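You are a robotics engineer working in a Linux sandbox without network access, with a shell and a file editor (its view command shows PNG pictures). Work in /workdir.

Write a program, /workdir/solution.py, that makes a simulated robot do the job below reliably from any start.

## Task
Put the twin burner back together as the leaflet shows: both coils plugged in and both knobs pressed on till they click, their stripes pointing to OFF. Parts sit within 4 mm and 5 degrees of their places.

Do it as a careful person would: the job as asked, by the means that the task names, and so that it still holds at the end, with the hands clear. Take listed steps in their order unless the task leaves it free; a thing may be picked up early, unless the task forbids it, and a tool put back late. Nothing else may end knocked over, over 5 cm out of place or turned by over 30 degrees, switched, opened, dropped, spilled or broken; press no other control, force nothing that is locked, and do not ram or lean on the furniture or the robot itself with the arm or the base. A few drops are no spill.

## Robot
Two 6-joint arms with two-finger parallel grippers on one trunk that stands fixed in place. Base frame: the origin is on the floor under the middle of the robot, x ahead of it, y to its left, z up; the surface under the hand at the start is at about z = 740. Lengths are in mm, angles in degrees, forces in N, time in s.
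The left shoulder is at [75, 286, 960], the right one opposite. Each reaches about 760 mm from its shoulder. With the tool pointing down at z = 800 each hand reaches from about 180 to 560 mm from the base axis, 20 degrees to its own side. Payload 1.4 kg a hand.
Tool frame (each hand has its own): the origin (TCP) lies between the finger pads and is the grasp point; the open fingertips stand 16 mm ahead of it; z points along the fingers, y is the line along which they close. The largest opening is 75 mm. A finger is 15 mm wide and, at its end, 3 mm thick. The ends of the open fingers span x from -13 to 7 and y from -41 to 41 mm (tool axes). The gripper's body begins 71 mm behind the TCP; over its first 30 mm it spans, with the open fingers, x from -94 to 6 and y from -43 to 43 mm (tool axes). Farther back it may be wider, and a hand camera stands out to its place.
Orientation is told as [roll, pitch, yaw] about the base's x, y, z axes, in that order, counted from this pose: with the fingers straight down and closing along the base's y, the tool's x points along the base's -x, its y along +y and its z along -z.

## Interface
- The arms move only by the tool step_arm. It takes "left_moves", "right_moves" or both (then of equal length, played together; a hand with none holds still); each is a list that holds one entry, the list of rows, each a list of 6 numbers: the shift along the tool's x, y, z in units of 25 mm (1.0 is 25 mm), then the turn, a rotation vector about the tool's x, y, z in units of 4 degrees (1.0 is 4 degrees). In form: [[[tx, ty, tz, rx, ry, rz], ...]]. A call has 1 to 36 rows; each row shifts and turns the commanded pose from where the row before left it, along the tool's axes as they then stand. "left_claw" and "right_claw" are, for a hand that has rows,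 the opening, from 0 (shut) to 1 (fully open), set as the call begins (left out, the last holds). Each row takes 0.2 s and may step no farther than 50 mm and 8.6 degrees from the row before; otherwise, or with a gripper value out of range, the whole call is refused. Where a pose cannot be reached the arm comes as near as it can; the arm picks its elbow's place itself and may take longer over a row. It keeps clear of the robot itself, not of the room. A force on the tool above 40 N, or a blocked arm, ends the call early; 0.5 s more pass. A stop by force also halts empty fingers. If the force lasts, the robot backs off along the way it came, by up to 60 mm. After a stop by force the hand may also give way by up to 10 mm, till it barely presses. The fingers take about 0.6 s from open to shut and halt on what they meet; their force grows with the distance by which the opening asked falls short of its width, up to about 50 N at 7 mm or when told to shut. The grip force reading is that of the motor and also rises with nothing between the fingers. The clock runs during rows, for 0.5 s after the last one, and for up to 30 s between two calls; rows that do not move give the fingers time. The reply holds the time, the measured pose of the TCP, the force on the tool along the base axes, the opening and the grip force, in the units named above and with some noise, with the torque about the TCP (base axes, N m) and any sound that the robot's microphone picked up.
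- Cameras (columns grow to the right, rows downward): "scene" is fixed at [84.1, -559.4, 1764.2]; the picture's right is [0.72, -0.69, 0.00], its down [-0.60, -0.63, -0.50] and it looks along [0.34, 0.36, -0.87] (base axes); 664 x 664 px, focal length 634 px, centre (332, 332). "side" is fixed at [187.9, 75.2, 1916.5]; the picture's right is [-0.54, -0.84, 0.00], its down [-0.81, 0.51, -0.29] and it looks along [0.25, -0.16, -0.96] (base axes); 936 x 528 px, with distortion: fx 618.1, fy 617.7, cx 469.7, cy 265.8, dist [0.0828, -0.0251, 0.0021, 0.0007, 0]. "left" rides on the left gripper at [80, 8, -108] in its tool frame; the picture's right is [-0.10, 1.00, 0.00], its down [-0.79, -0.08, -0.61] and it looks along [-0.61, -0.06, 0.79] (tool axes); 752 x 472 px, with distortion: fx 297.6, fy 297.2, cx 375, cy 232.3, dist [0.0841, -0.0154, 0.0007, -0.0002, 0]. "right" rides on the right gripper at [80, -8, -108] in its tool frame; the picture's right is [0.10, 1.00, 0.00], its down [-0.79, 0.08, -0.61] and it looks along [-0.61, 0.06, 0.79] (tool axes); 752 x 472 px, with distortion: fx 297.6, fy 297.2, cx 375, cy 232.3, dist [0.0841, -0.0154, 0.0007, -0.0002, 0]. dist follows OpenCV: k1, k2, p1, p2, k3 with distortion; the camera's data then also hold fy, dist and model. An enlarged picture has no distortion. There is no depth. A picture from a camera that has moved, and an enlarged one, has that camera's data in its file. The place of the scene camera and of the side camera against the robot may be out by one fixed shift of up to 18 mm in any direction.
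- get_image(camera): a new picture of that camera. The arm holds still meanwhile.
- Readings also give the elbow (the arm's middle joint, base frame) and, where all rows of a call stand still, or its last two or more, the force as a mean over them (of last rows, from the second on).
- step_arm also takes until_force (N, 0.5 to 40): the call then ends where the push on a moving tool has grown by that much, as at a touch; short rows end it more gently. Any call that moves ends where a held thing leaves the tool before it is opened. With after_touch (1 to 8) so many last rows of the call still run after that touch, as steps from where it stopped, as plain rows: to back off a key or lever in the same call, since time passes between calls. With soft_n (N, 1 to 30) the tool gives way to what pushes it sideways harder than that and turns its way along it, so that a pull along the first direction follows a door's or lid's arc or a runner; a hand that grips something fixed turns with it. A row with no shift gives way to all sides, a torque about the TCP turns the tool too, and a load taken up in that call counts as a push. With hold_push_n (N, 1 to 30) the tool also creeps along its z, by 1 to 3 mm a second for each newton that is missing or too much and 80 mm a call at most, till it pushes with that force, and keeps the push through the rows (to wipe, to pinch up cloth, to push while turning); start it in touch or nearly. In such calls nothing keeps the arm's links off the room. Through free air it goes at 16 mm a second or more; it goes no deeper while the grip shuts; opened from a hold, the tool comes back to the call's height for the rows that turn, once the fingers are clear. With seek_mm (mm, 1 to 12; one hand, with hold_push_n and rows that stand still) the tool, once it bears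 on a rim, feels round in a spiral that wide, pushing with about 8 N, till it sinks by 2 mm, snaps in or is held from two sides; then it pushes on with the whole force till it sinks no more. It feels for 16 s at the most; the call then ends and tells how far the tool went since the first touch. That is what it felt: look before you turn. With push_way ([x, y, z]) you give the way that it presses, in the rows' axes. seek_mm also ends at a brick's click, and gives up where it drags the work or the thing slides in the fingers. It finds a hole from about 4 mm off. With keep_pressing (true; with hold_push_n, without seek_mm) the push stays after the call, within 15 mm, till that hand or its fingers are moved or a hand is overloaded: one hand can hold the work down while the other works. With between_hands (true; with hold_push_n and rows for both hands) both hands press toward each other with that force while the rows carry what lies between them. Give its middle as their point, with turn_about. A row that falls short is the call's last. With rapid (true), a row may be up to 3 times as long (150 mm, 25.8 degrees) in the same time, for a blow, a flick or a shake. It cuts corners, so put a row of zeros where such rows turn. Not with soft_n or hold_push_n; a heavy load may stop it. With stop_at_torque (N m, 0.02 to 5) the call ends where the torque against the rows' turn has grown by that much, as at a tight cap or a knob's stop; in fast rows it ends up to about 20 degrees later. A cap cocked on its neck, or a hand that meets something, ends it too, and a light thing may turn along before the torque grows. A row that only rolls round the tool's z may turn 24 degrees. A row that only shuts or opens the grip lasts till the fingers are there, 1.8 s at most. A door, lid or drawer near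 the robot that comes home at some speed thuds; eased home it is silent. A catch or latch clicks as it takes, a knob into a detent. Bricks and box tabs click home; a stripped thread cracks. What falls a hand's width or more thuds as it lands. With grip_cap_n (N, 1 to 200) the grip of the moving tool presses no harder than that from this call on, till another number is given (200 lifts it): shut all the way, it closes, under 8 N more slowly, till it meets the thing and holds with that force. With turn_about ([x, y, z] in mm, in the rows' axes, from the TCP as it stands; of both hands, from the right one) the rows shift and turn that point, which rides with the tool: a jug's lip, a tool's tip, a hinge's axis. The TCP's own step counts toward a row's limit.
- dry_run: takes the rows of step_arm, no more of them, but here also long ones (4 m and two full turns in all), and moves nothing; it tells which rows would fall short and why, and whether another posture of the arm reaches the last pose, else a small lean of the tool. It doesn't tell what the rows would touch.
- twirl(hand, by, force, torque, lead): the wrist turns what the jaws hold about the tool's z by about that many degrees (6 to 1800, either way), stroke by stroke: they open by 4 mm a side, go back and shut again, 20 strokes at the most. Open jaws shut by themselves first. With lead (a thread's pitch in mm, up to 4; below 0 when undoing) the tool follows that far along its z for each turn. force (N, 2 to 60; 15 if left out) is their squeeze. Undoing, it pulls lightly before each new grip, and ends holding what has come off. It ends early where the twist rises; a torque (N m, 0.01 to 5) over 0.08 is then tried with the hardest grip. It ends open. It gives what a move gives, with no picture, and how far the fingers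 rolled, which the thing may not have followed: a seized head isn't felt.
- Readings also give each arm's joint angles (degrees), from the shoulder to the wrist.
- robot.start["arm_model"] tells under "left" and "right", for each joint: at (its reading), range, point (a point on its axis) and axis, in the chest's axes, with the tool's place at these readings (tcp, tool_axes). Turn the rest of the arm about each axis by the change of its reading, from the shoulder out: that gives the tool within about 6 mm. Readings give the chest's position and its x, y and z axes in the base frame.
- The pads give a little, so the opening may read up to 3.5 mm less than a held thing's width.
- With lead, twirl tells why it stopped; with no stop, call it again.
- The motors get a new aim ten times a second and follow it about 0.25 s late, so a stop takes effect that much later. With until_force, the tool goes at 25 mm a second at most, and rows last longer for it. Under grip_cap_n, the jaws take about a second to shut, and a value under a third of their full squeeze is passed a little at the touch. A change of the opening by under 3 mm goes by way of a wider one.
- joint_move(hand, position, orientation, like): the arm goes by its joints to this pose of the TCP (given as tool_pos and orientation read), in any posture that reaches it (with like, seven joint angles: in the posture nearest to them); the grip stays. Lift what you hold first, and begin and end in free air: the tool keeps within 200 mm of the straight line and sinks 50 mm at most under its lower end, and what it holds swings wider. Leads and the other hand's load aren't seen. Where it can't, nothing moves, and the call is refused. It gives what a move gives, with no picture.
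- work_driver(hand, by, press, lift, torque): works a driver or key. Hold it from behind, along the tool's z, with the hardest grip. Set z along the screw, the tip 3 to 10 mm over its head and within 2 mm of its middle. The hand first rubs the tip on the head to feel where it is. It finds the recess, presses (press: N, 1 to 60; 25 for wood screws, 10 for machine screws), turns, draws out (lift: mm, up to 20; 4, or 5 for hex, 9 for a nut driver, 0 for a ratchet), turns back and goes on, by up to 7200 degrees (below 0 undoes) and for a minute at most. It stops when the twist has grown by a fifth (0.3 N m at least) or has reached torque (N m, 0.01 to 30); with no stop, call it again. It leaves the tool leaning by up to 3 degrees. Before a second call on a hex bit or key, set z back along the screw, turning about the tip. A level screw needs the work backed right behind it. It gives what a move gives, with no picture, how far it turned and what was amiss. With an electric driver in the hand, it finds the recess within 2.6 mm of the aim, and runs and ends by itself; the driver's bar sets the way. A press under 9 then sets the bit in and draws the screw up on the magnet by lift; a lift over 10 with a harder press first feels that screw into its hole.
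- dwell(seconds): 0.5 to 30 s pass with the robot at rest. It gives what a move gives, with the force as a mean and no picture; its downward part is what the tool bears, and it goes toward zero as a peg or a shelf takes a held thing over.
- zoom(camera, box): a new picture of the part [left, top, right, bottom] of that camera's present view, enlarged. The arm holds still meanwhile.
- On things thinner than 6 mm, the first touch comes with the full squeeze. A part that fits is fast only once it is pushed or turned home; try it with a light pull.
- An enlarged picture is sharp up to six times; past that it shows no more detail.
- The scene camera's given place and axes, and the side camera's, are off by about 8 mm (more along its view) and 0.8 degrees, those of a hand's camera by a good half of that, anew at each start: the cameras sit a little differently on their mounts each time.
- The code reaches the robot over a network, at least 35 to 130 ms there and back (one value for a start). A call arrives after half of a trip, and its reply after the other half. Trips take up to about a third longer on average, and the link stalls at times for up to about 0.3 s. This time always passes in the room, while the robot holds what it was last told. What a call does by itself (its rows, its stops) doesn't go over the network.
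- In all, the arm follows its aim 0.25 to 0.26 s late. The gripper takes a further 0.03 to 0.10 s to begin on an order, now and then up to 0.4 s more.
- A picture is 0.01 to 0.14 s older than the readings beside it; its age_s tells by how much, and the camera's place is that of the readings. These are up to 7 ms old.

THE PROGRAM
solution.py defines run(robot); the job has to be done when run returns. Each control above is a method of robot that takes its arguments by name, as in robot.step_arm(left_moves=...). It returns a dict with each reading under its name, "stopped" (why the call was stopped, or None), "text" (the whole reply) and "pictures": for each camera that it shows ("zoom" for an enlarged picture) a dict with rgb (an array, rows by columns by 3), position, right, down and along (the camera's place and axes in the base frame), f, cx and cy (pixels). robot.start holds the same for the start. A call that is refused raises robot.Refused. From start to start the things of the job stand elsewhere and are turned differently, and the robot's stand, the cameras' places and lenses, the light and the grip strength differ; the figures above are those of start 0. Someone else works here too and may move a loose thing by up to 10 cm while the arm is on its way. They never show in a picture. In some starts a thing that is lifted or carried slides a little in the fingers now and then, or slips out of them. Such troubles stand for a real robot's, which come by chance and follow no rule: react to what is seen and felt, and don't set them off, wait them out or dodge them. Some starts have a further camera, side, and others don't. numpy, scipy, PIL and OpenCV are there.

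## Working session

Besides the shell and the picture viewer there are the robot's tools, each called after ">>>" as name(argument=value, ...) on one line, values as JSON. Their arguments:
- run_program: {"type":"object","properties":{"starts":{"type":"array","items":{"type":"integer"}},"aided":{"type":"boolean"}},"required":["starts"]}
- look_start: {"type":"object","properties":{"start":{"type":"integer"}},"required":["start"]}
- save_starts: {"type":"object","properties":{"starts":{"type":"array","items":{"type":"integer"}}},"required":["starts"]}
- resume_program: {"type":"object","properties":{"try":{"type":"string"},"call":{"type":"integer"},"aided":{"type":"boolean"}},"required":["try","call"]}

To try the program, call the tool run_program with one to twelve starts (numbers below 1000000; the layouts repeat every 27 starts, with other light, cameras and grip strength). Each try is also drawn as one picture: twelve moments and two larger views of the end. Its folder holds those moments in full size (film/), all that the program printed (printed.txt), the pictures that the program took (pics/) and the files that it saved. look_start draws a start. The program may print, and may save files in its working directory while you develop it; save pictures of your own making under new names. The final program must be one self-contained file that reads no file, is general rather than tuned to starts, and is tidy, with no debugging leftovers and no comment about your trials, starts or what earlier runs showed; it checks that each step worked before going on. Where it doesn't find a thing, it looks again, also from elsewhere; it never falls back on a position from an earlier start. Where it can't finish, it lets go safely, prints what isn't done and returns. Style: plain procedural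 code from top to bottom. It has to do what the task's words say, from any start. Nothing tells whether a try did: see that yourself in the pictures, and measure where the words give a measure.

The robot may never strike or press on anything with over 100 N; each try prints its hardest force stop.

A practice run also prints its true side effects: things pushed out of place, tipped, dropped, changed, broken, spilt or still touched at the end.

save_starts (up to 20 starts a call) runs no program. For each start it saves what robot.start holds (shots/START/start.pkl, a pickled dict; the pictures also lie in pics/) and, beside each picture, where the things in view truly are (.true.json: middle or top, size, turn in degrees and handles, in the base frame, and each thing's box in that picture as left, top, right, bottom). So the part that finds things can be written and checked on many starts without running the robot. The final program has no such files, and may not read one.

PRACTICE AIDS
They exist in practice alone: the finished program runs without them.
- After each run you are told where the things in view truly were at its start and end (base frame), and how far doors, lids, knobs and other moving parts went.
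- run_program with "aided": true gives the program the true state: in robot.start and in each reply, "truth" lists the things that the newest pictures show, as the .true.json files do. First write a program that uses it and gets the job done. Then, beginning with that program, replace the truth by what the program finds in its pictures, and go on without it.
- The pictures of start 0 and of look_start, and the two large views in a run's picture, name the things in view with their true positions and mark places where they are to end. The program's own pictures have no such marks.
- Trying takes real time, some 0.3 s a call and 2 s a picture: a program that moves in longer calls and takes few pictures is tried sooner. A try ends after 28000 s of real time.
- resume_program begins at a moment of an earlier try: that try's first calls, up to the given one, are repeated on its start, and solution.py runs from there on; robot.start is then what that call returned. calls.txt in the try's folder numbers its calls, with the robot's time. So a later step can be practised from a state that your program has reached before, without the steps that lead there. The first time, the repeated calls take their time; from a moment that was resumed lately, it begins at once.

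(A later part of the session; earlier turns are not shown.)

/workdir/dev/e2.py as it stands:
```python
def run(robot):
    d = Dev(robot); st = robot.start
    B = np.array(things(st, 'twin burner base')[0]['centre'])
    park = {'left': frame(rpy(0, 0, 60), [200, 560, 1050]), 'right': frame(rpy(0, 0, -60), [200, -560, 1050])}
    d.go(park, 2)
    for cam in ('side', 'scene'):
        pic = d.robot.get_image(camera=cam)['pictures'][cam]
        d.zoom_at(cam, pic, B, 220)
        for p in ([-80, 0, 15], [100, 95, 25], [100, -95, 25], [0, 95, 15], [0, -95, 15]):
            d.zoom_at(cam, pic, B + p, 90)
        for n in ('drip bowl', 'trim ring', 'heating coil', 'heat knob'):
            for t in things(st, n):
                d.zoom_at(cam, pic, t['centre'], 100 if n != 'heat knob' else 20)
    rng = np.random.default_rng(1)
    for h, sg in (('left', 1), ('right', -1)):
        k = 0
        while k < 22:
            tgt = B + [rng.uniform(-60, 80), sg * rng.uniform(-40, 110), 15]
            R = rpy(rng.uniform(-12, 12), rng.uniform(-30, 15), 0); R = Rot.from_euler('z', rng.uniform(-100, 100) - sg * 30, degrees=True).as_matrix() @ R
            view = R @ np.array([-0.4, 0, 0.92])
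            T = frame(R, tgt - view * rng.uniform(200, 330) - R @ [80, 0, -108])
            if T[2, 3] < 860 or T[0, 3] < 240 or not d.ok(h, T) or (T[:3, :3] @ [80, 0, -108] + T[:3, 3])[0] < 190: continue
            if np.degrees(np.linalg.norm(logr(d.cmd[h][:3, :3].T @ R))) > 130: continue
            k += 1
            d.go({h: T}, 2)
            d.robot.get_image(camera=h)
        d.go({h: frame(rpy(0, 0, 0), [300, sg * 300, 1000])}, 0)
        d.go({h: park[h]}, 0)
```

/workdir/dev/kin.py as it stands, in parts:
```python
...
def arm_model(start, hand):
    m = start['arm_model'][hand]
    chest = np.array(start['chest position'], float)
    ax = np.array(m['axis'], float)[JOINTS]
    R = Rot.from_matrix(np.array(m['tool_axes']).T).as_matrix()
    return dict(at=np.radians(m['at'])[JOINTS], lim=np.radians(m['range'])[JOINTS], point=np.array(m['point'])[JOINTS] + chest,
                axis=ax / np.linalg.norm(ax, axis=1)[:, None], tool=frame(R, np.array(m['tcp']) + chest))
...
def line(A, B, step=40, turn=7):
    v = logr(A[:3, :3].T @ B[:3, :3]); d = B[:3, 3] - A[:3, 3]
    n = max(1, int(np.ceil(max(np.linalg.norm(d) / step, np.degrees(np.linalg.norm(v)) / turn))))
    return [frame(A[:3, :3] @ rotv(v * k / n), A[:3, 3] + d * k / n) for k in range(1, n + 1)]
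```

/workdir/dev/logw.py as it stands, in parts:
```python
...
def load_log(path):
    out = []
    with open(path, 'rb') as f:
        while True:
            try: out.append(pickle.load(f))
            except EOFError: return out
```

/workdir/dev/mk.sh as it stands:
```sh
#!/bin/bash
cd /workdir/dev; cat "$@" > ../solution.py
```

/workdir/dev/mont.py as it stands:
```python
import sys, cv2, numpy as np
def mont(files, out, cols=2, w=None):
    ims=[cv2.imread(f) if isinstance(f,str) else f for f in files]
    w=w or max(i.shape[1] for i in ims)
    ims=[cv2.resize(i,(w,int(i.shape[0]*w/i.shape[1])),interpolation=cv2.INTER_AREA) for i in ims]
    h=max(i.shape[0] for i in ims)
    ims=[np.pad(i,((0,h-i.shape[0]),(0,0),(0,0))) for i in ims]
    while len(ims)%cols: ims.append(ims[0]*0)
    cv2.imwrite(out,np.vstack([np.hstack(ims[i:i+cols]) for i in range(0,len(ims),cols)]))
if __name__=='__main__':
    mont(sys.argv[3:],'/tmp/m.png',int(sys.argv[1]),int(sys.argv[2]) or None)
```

View /tmp/m.png

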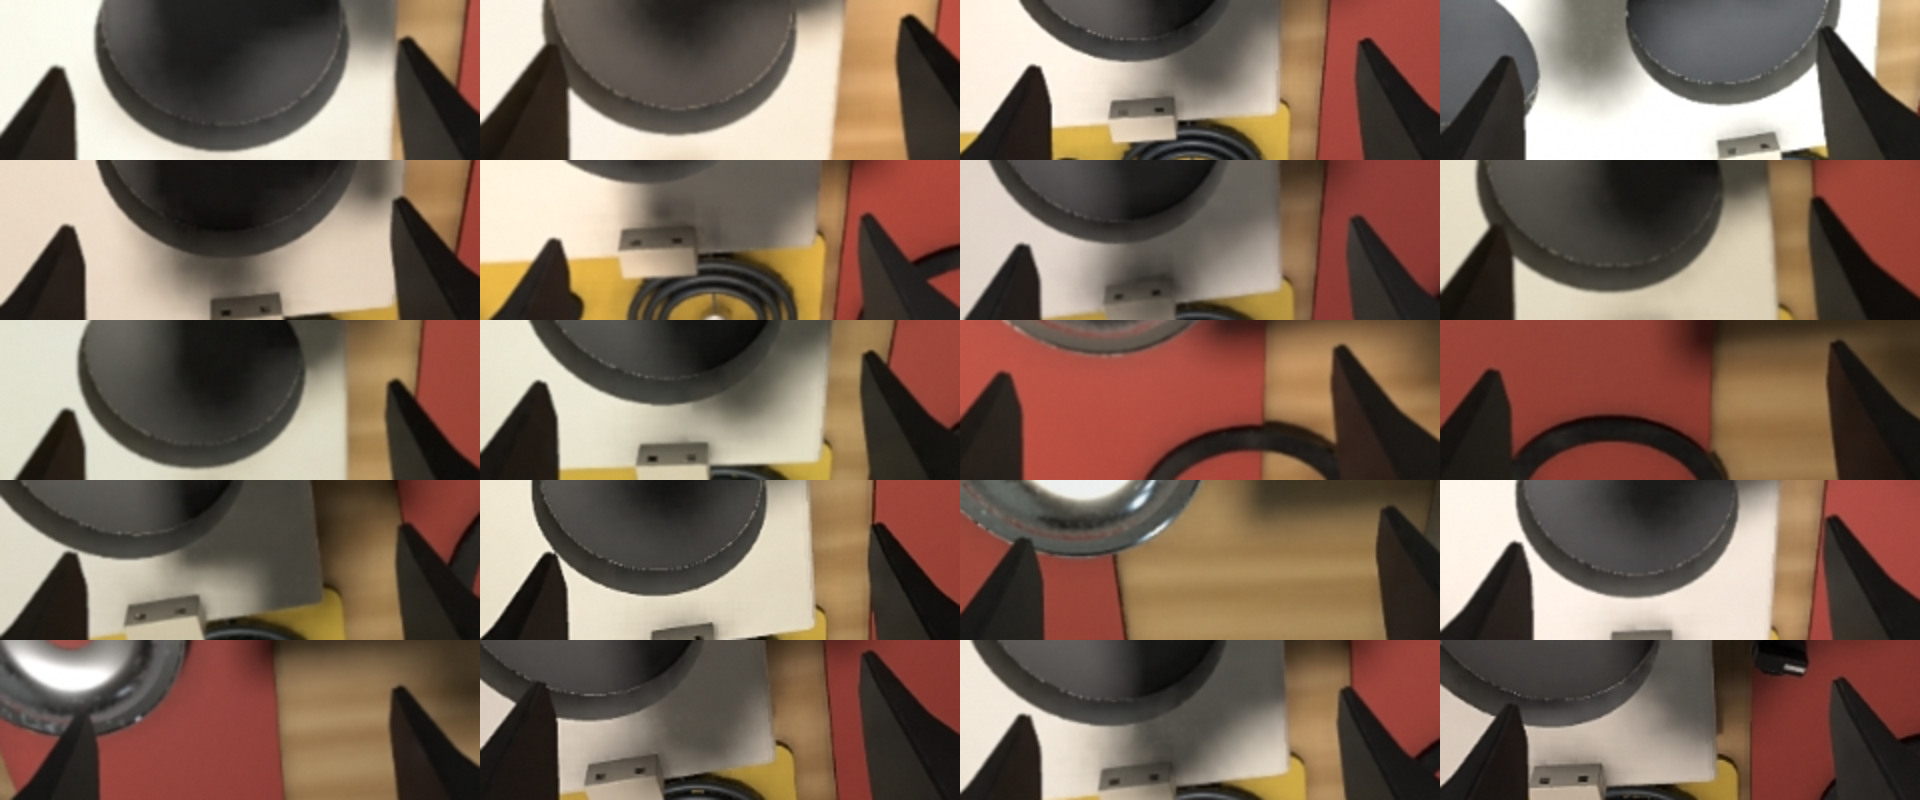

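```bash
cd /workdir; ls runs/005_start12/pics/*.png | sed 's/.*\///' | tr '\n' ' '; F=($(ls runs/005_start12/pics/*zoom.png)); python3 dev/mont.py 3 664 ${F[14]} ${F[16]} ${F[17]} ${F[21]} ${F[23]} ${F[26]}
```

```text
000_left.png 000_right.png 000_scene.png 000_side.png 002_side.png 003_zoom.png 004_zoom.png 005_zoom.png 006_zoom.png 007_zoom.png 008_zoom.png 009_zoom.png 010_zoom.png 011_zoom.png 012_zoom.png 013_zoom.png 014_zoom.png 015_zoom.png 016_zoom.png 017_scene.png 018_zoom.png 019_zoom.png 020_zoom.png 021_zoom.png 022_zoom.png 023_zoom.png 024_zoom.png 025_zoom.png 026_zoom.png 027_zoom.png 028_zoom.png 029_zoom.png 030_zoom.png 031_zoom.png 034_left.png 036_left.png 039_left.png 041_left.png 043_left.png 046_left.png 049_left.png 051_left.png 054_left.png 056_left.png 059_left.png 061_left.png 064_left.png 066_left.png 069_left.png 071_left.png 073_left.png 076_left.png 078_left.png 081_left.png 083_left.png 086_left.png 091_right.png 093_right.png 095_right.png 097_right.png 100_right.png 102_right.png 105_right.png 107_right.png 110_right.png 112_right.png 114_right.png 117_right.png 119_right.png 121_right.png 124_right.png 126_right.png 128_right.png 131_right.png 133_right.png 135_right.png 138_right.png 140_right.png 
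```

View /tmp/m.png

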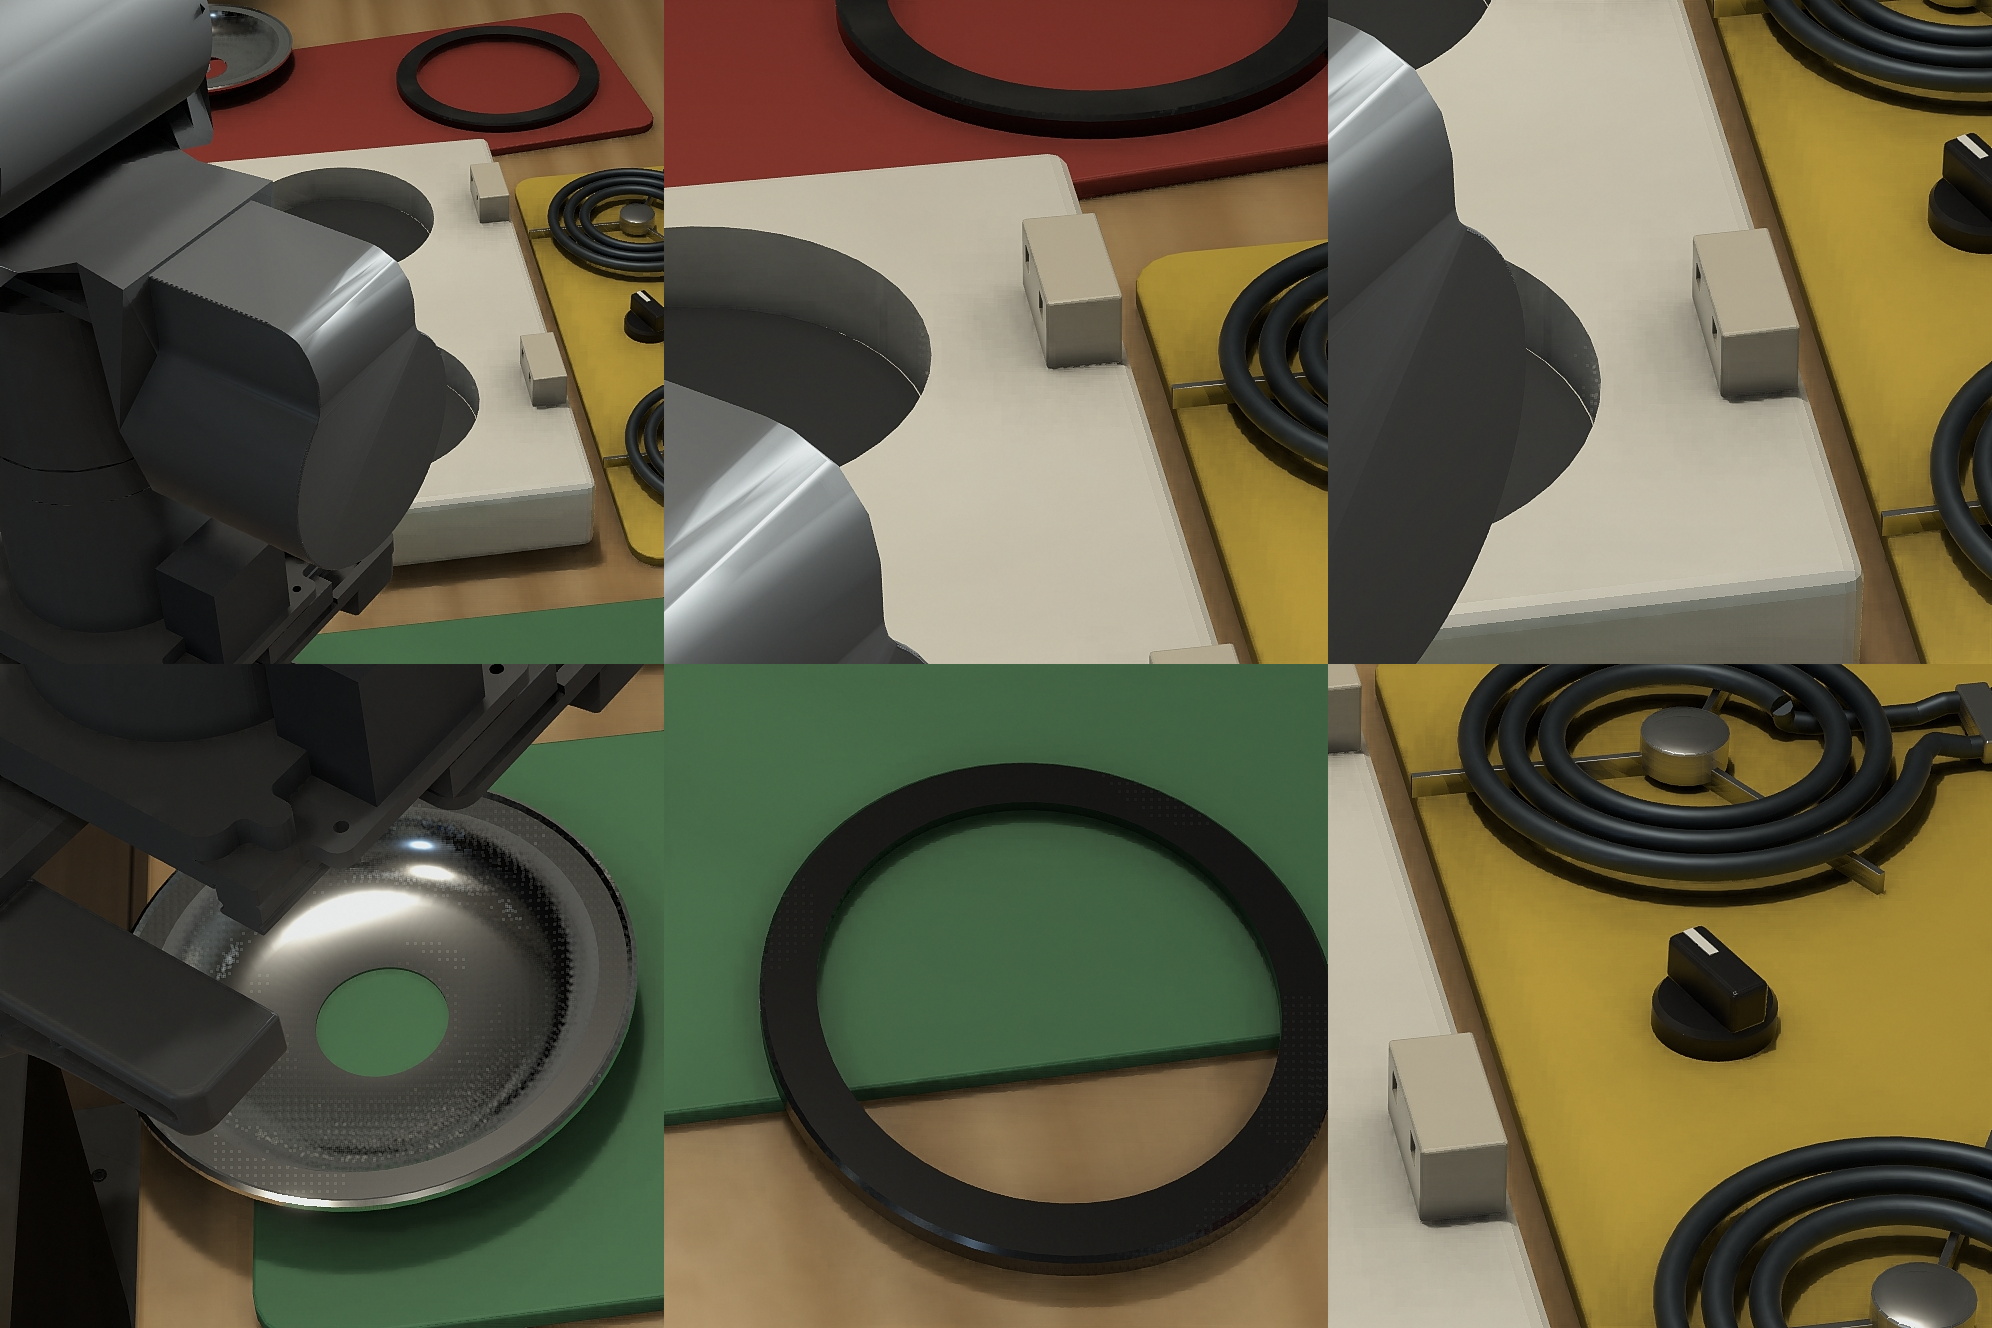

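```bash
cd /workdir/dev; cat > tools.py <<'EOF'
import sys; sys.path.insert(0,'/workdir/dev')
from kin import *; from logw import *
import cv2, glob
from mont import mont
np.set_printoptions(precision=2,suppress=True,linewidth=200)
def proj(pic, P):
    X = (np.asarray(P,float) - pic['position']) @ np.array([pic['right'], pic['down'], pic['along']]).T
    x, y = X[:, 0] / X[:, 2], X[:, 1] / X[:, 2]
    if 'dist' in pic:
        k1, k2, p1, p2, k3 = pic['dist']; r2 = x * x + y * y; k = 1 + r2 * (k1 + r2 * (k2 + r2 * k3))
        x, y = x * k + 2 * p1 * x * y + p2 * (r2 + 2 * x * x), y * k + p1 * (r2 + 2 * y * y) + 2 * p2 * x * y
    return np.c_[x * pic['f'] + pic['cx'], y * pic.get('fy', pic['f']) + pic['cy']]
def pics(L):
    return [(k,p,r) for n,kw,r,t in L[1:] for k,p in r.get('pictures',{}).items()]
def rect(pic,c,hx,hy,s,grid=10):
    # picture up = +x, left = +y
    xs=np.arange(hx*s,-hx*s,-1)/s; ys=np.arange(hy*s,-hy*s,-1)/s
    X,Y=np.meshgrid(xs,ys,indexing='ij')
    u=proj(pic,np.c_[X.ravel()+c[0],Y.ravel()+c[1],np.full(X.size,c[2])]).astype(np.float32).reshape(*X.shape,2)
    im=cv2.remap(pic['rgb'][...,::-1].copy(),u[...,0],u[...,1],cv2.INTER_CUBIC)
    if grid:
        o=im.copy()
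        for x in range(-int(hx//grid)*grid,int(hx)+1,grid):
            r=int(round((hx-x)*s)); cv2.line(o,(0,r),(9999,r),(255,255,0),1)
            if x%(2*grid)==0: cv2.putText(im,str(x),(0,r),0,0.4,(0,0,255)); cv2.putText(o,str(x),(0,r),0,0.4,(0,0,255))
        for y in range(-int(hy//grid)*grid,int(hy)+1,grid):
            r=int(round((hy-y)*s)); cv2.line(o,(r,0),(r,9999),(255,255,0),1)
            if y%(2*grid)==0: cv2.putText(im,str(y),(r,10),0,0.4,(0,0,255)); cv2.putText(o,str(y),(r,10),0,0.4,(0,0,255))
        im=cv2.addWeighted(im,0.75,o,0.25,0)
    return im
def things(r, name):
    return sorted([t for t in r['truth'] if t['name'] == name], key=lambda t: -t['centre'][1])
EOF
cat > /tmp/a.py <<'EOF'
from tools import *
L=load_log('/workdir/runs/005_start0/log.pkl'); P=pics(L); st=L[0][2]
print([ (n,'truth' in r) for n,kw,r,t in L[:5]])
a=rect(P[1][1],[357,-40,790],150,220,3.5)
cv2.imwrite('/tmp/m.png',a)
a=rect(P[11][1],[596,87,759],115,100,5); b=rect(P[12][1],[596,-167,759],115,100,5)
cv2.imwrite('/tmp/n.png',np.hstack([a,b]))
EOF
PYTHONPATH=. python3 /tmp/a.py
```

```text
Traceback (most recent call last):
  File "/tmp/a.py", line 1, in <module>
    from tools import *
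  File "/workdir/dev/tools.py", line 3, in <module>
    import cv2, glob
ModuleNotFoundError: No module named 'cv2'
```

View /tmp/m.png

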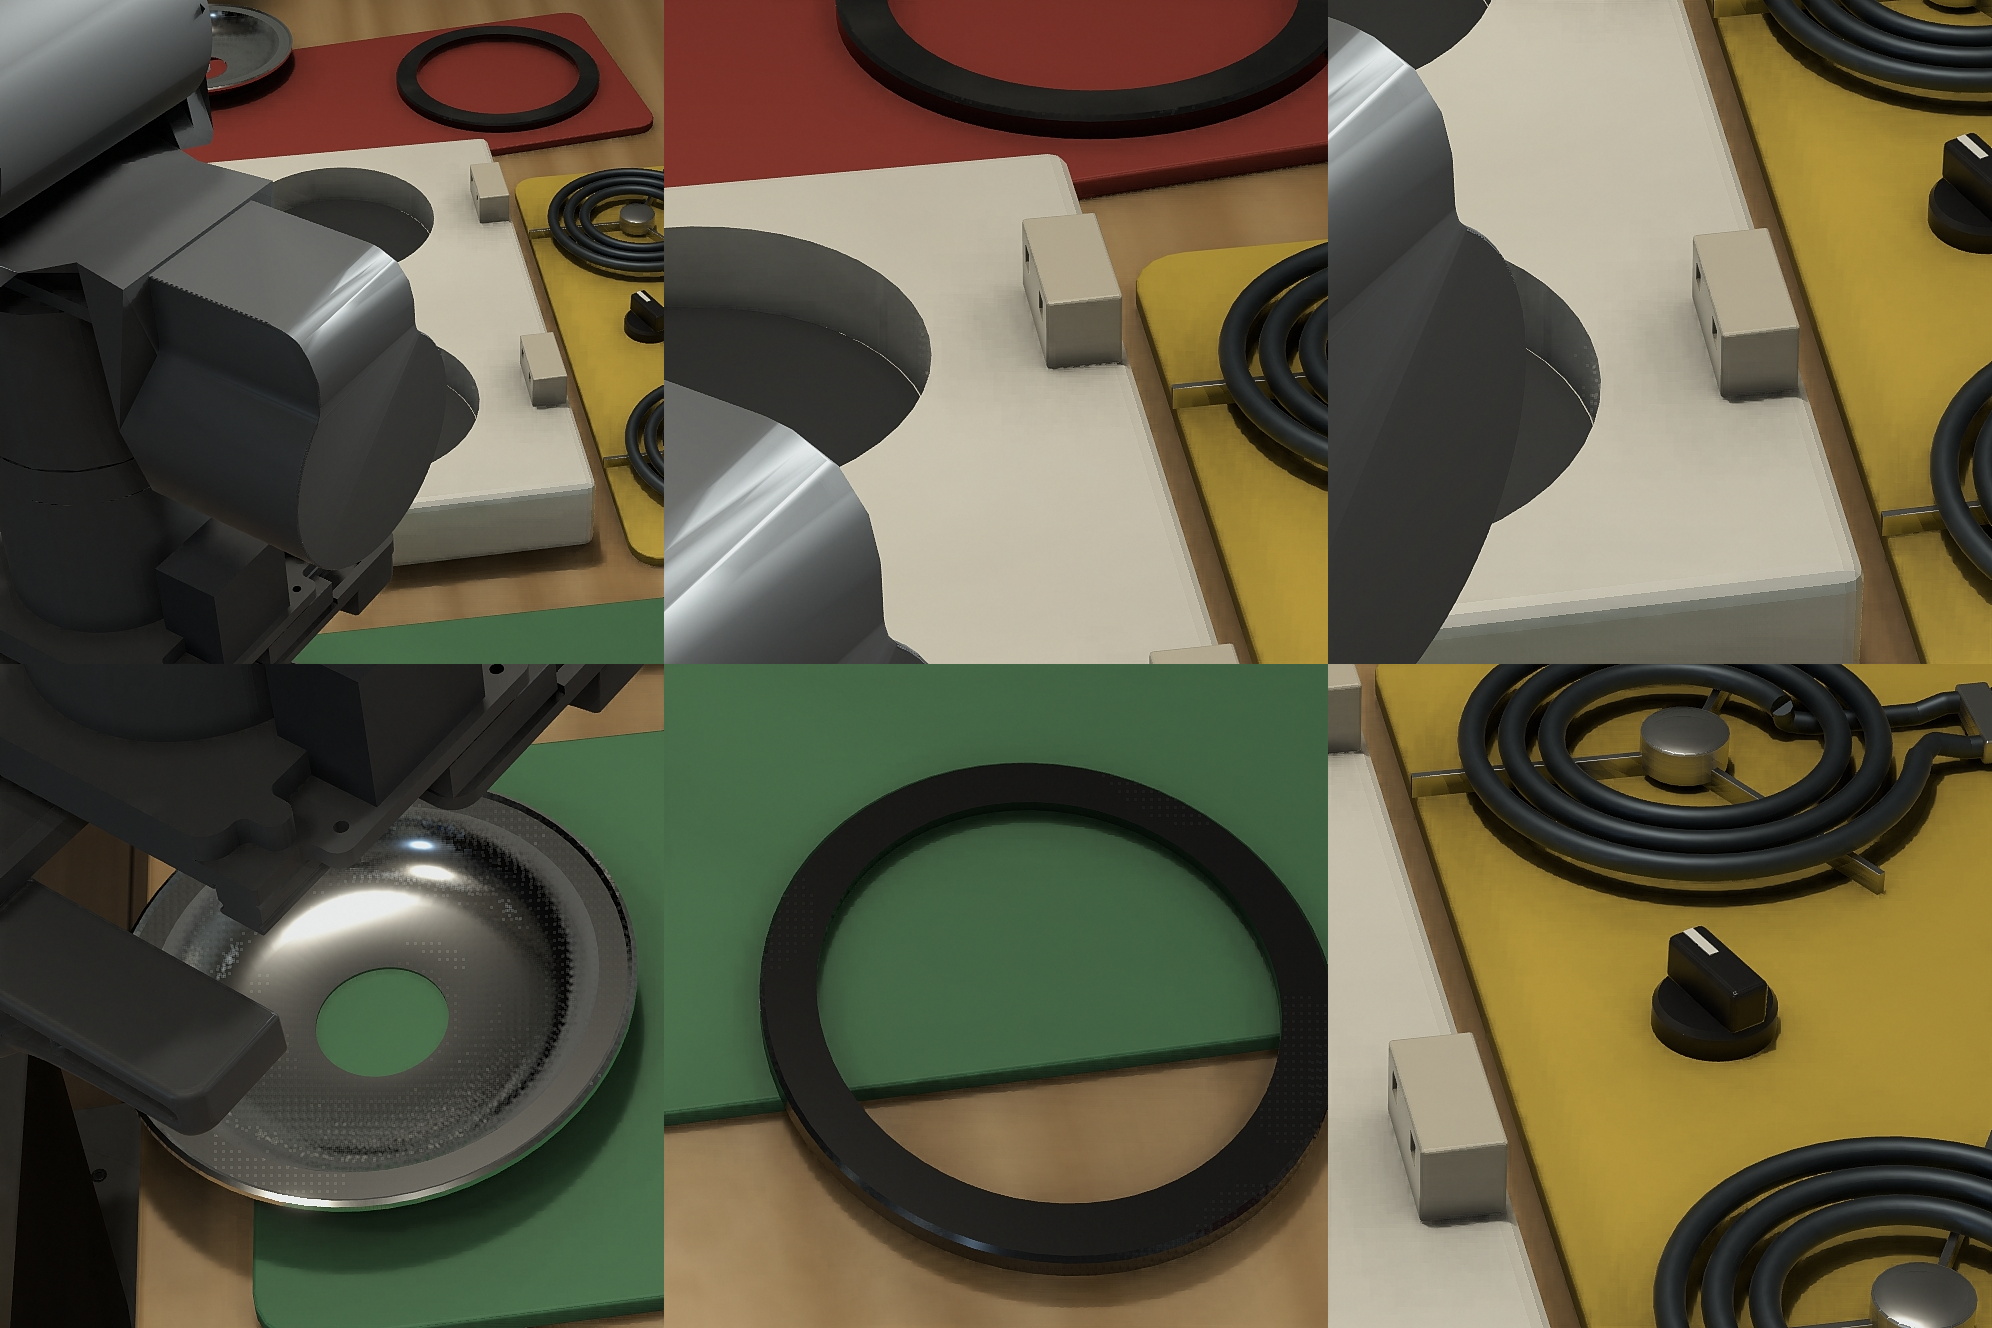

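View /tmp/n.png

```text
The path /tmp/n.png does not exist. Please provide a valid path.
```

```bash
cd /workdir/dev; echo $PYTHONPATH; cat > py <<'EOF'
#!/bin/bash
PYTHONPATH=$PYTHONPATH:/workdir/dev OMP_NUM_THREADS=1 OPENBLAS_NUM_THREADS=1 exec python3 "$@"
EOF
chmod +x py; ./py /tmp/a.py; ./py -c "import cv2,scipy,numpy; print(cv2.__version__,scipy.__version__,numpy.__version__)"
```

```text
[('start', True), ('step_arm', True), ('get_image', True), ('zoom', True), ('zoom', True)]
4.12.0 1.16.1 2.3.5
```

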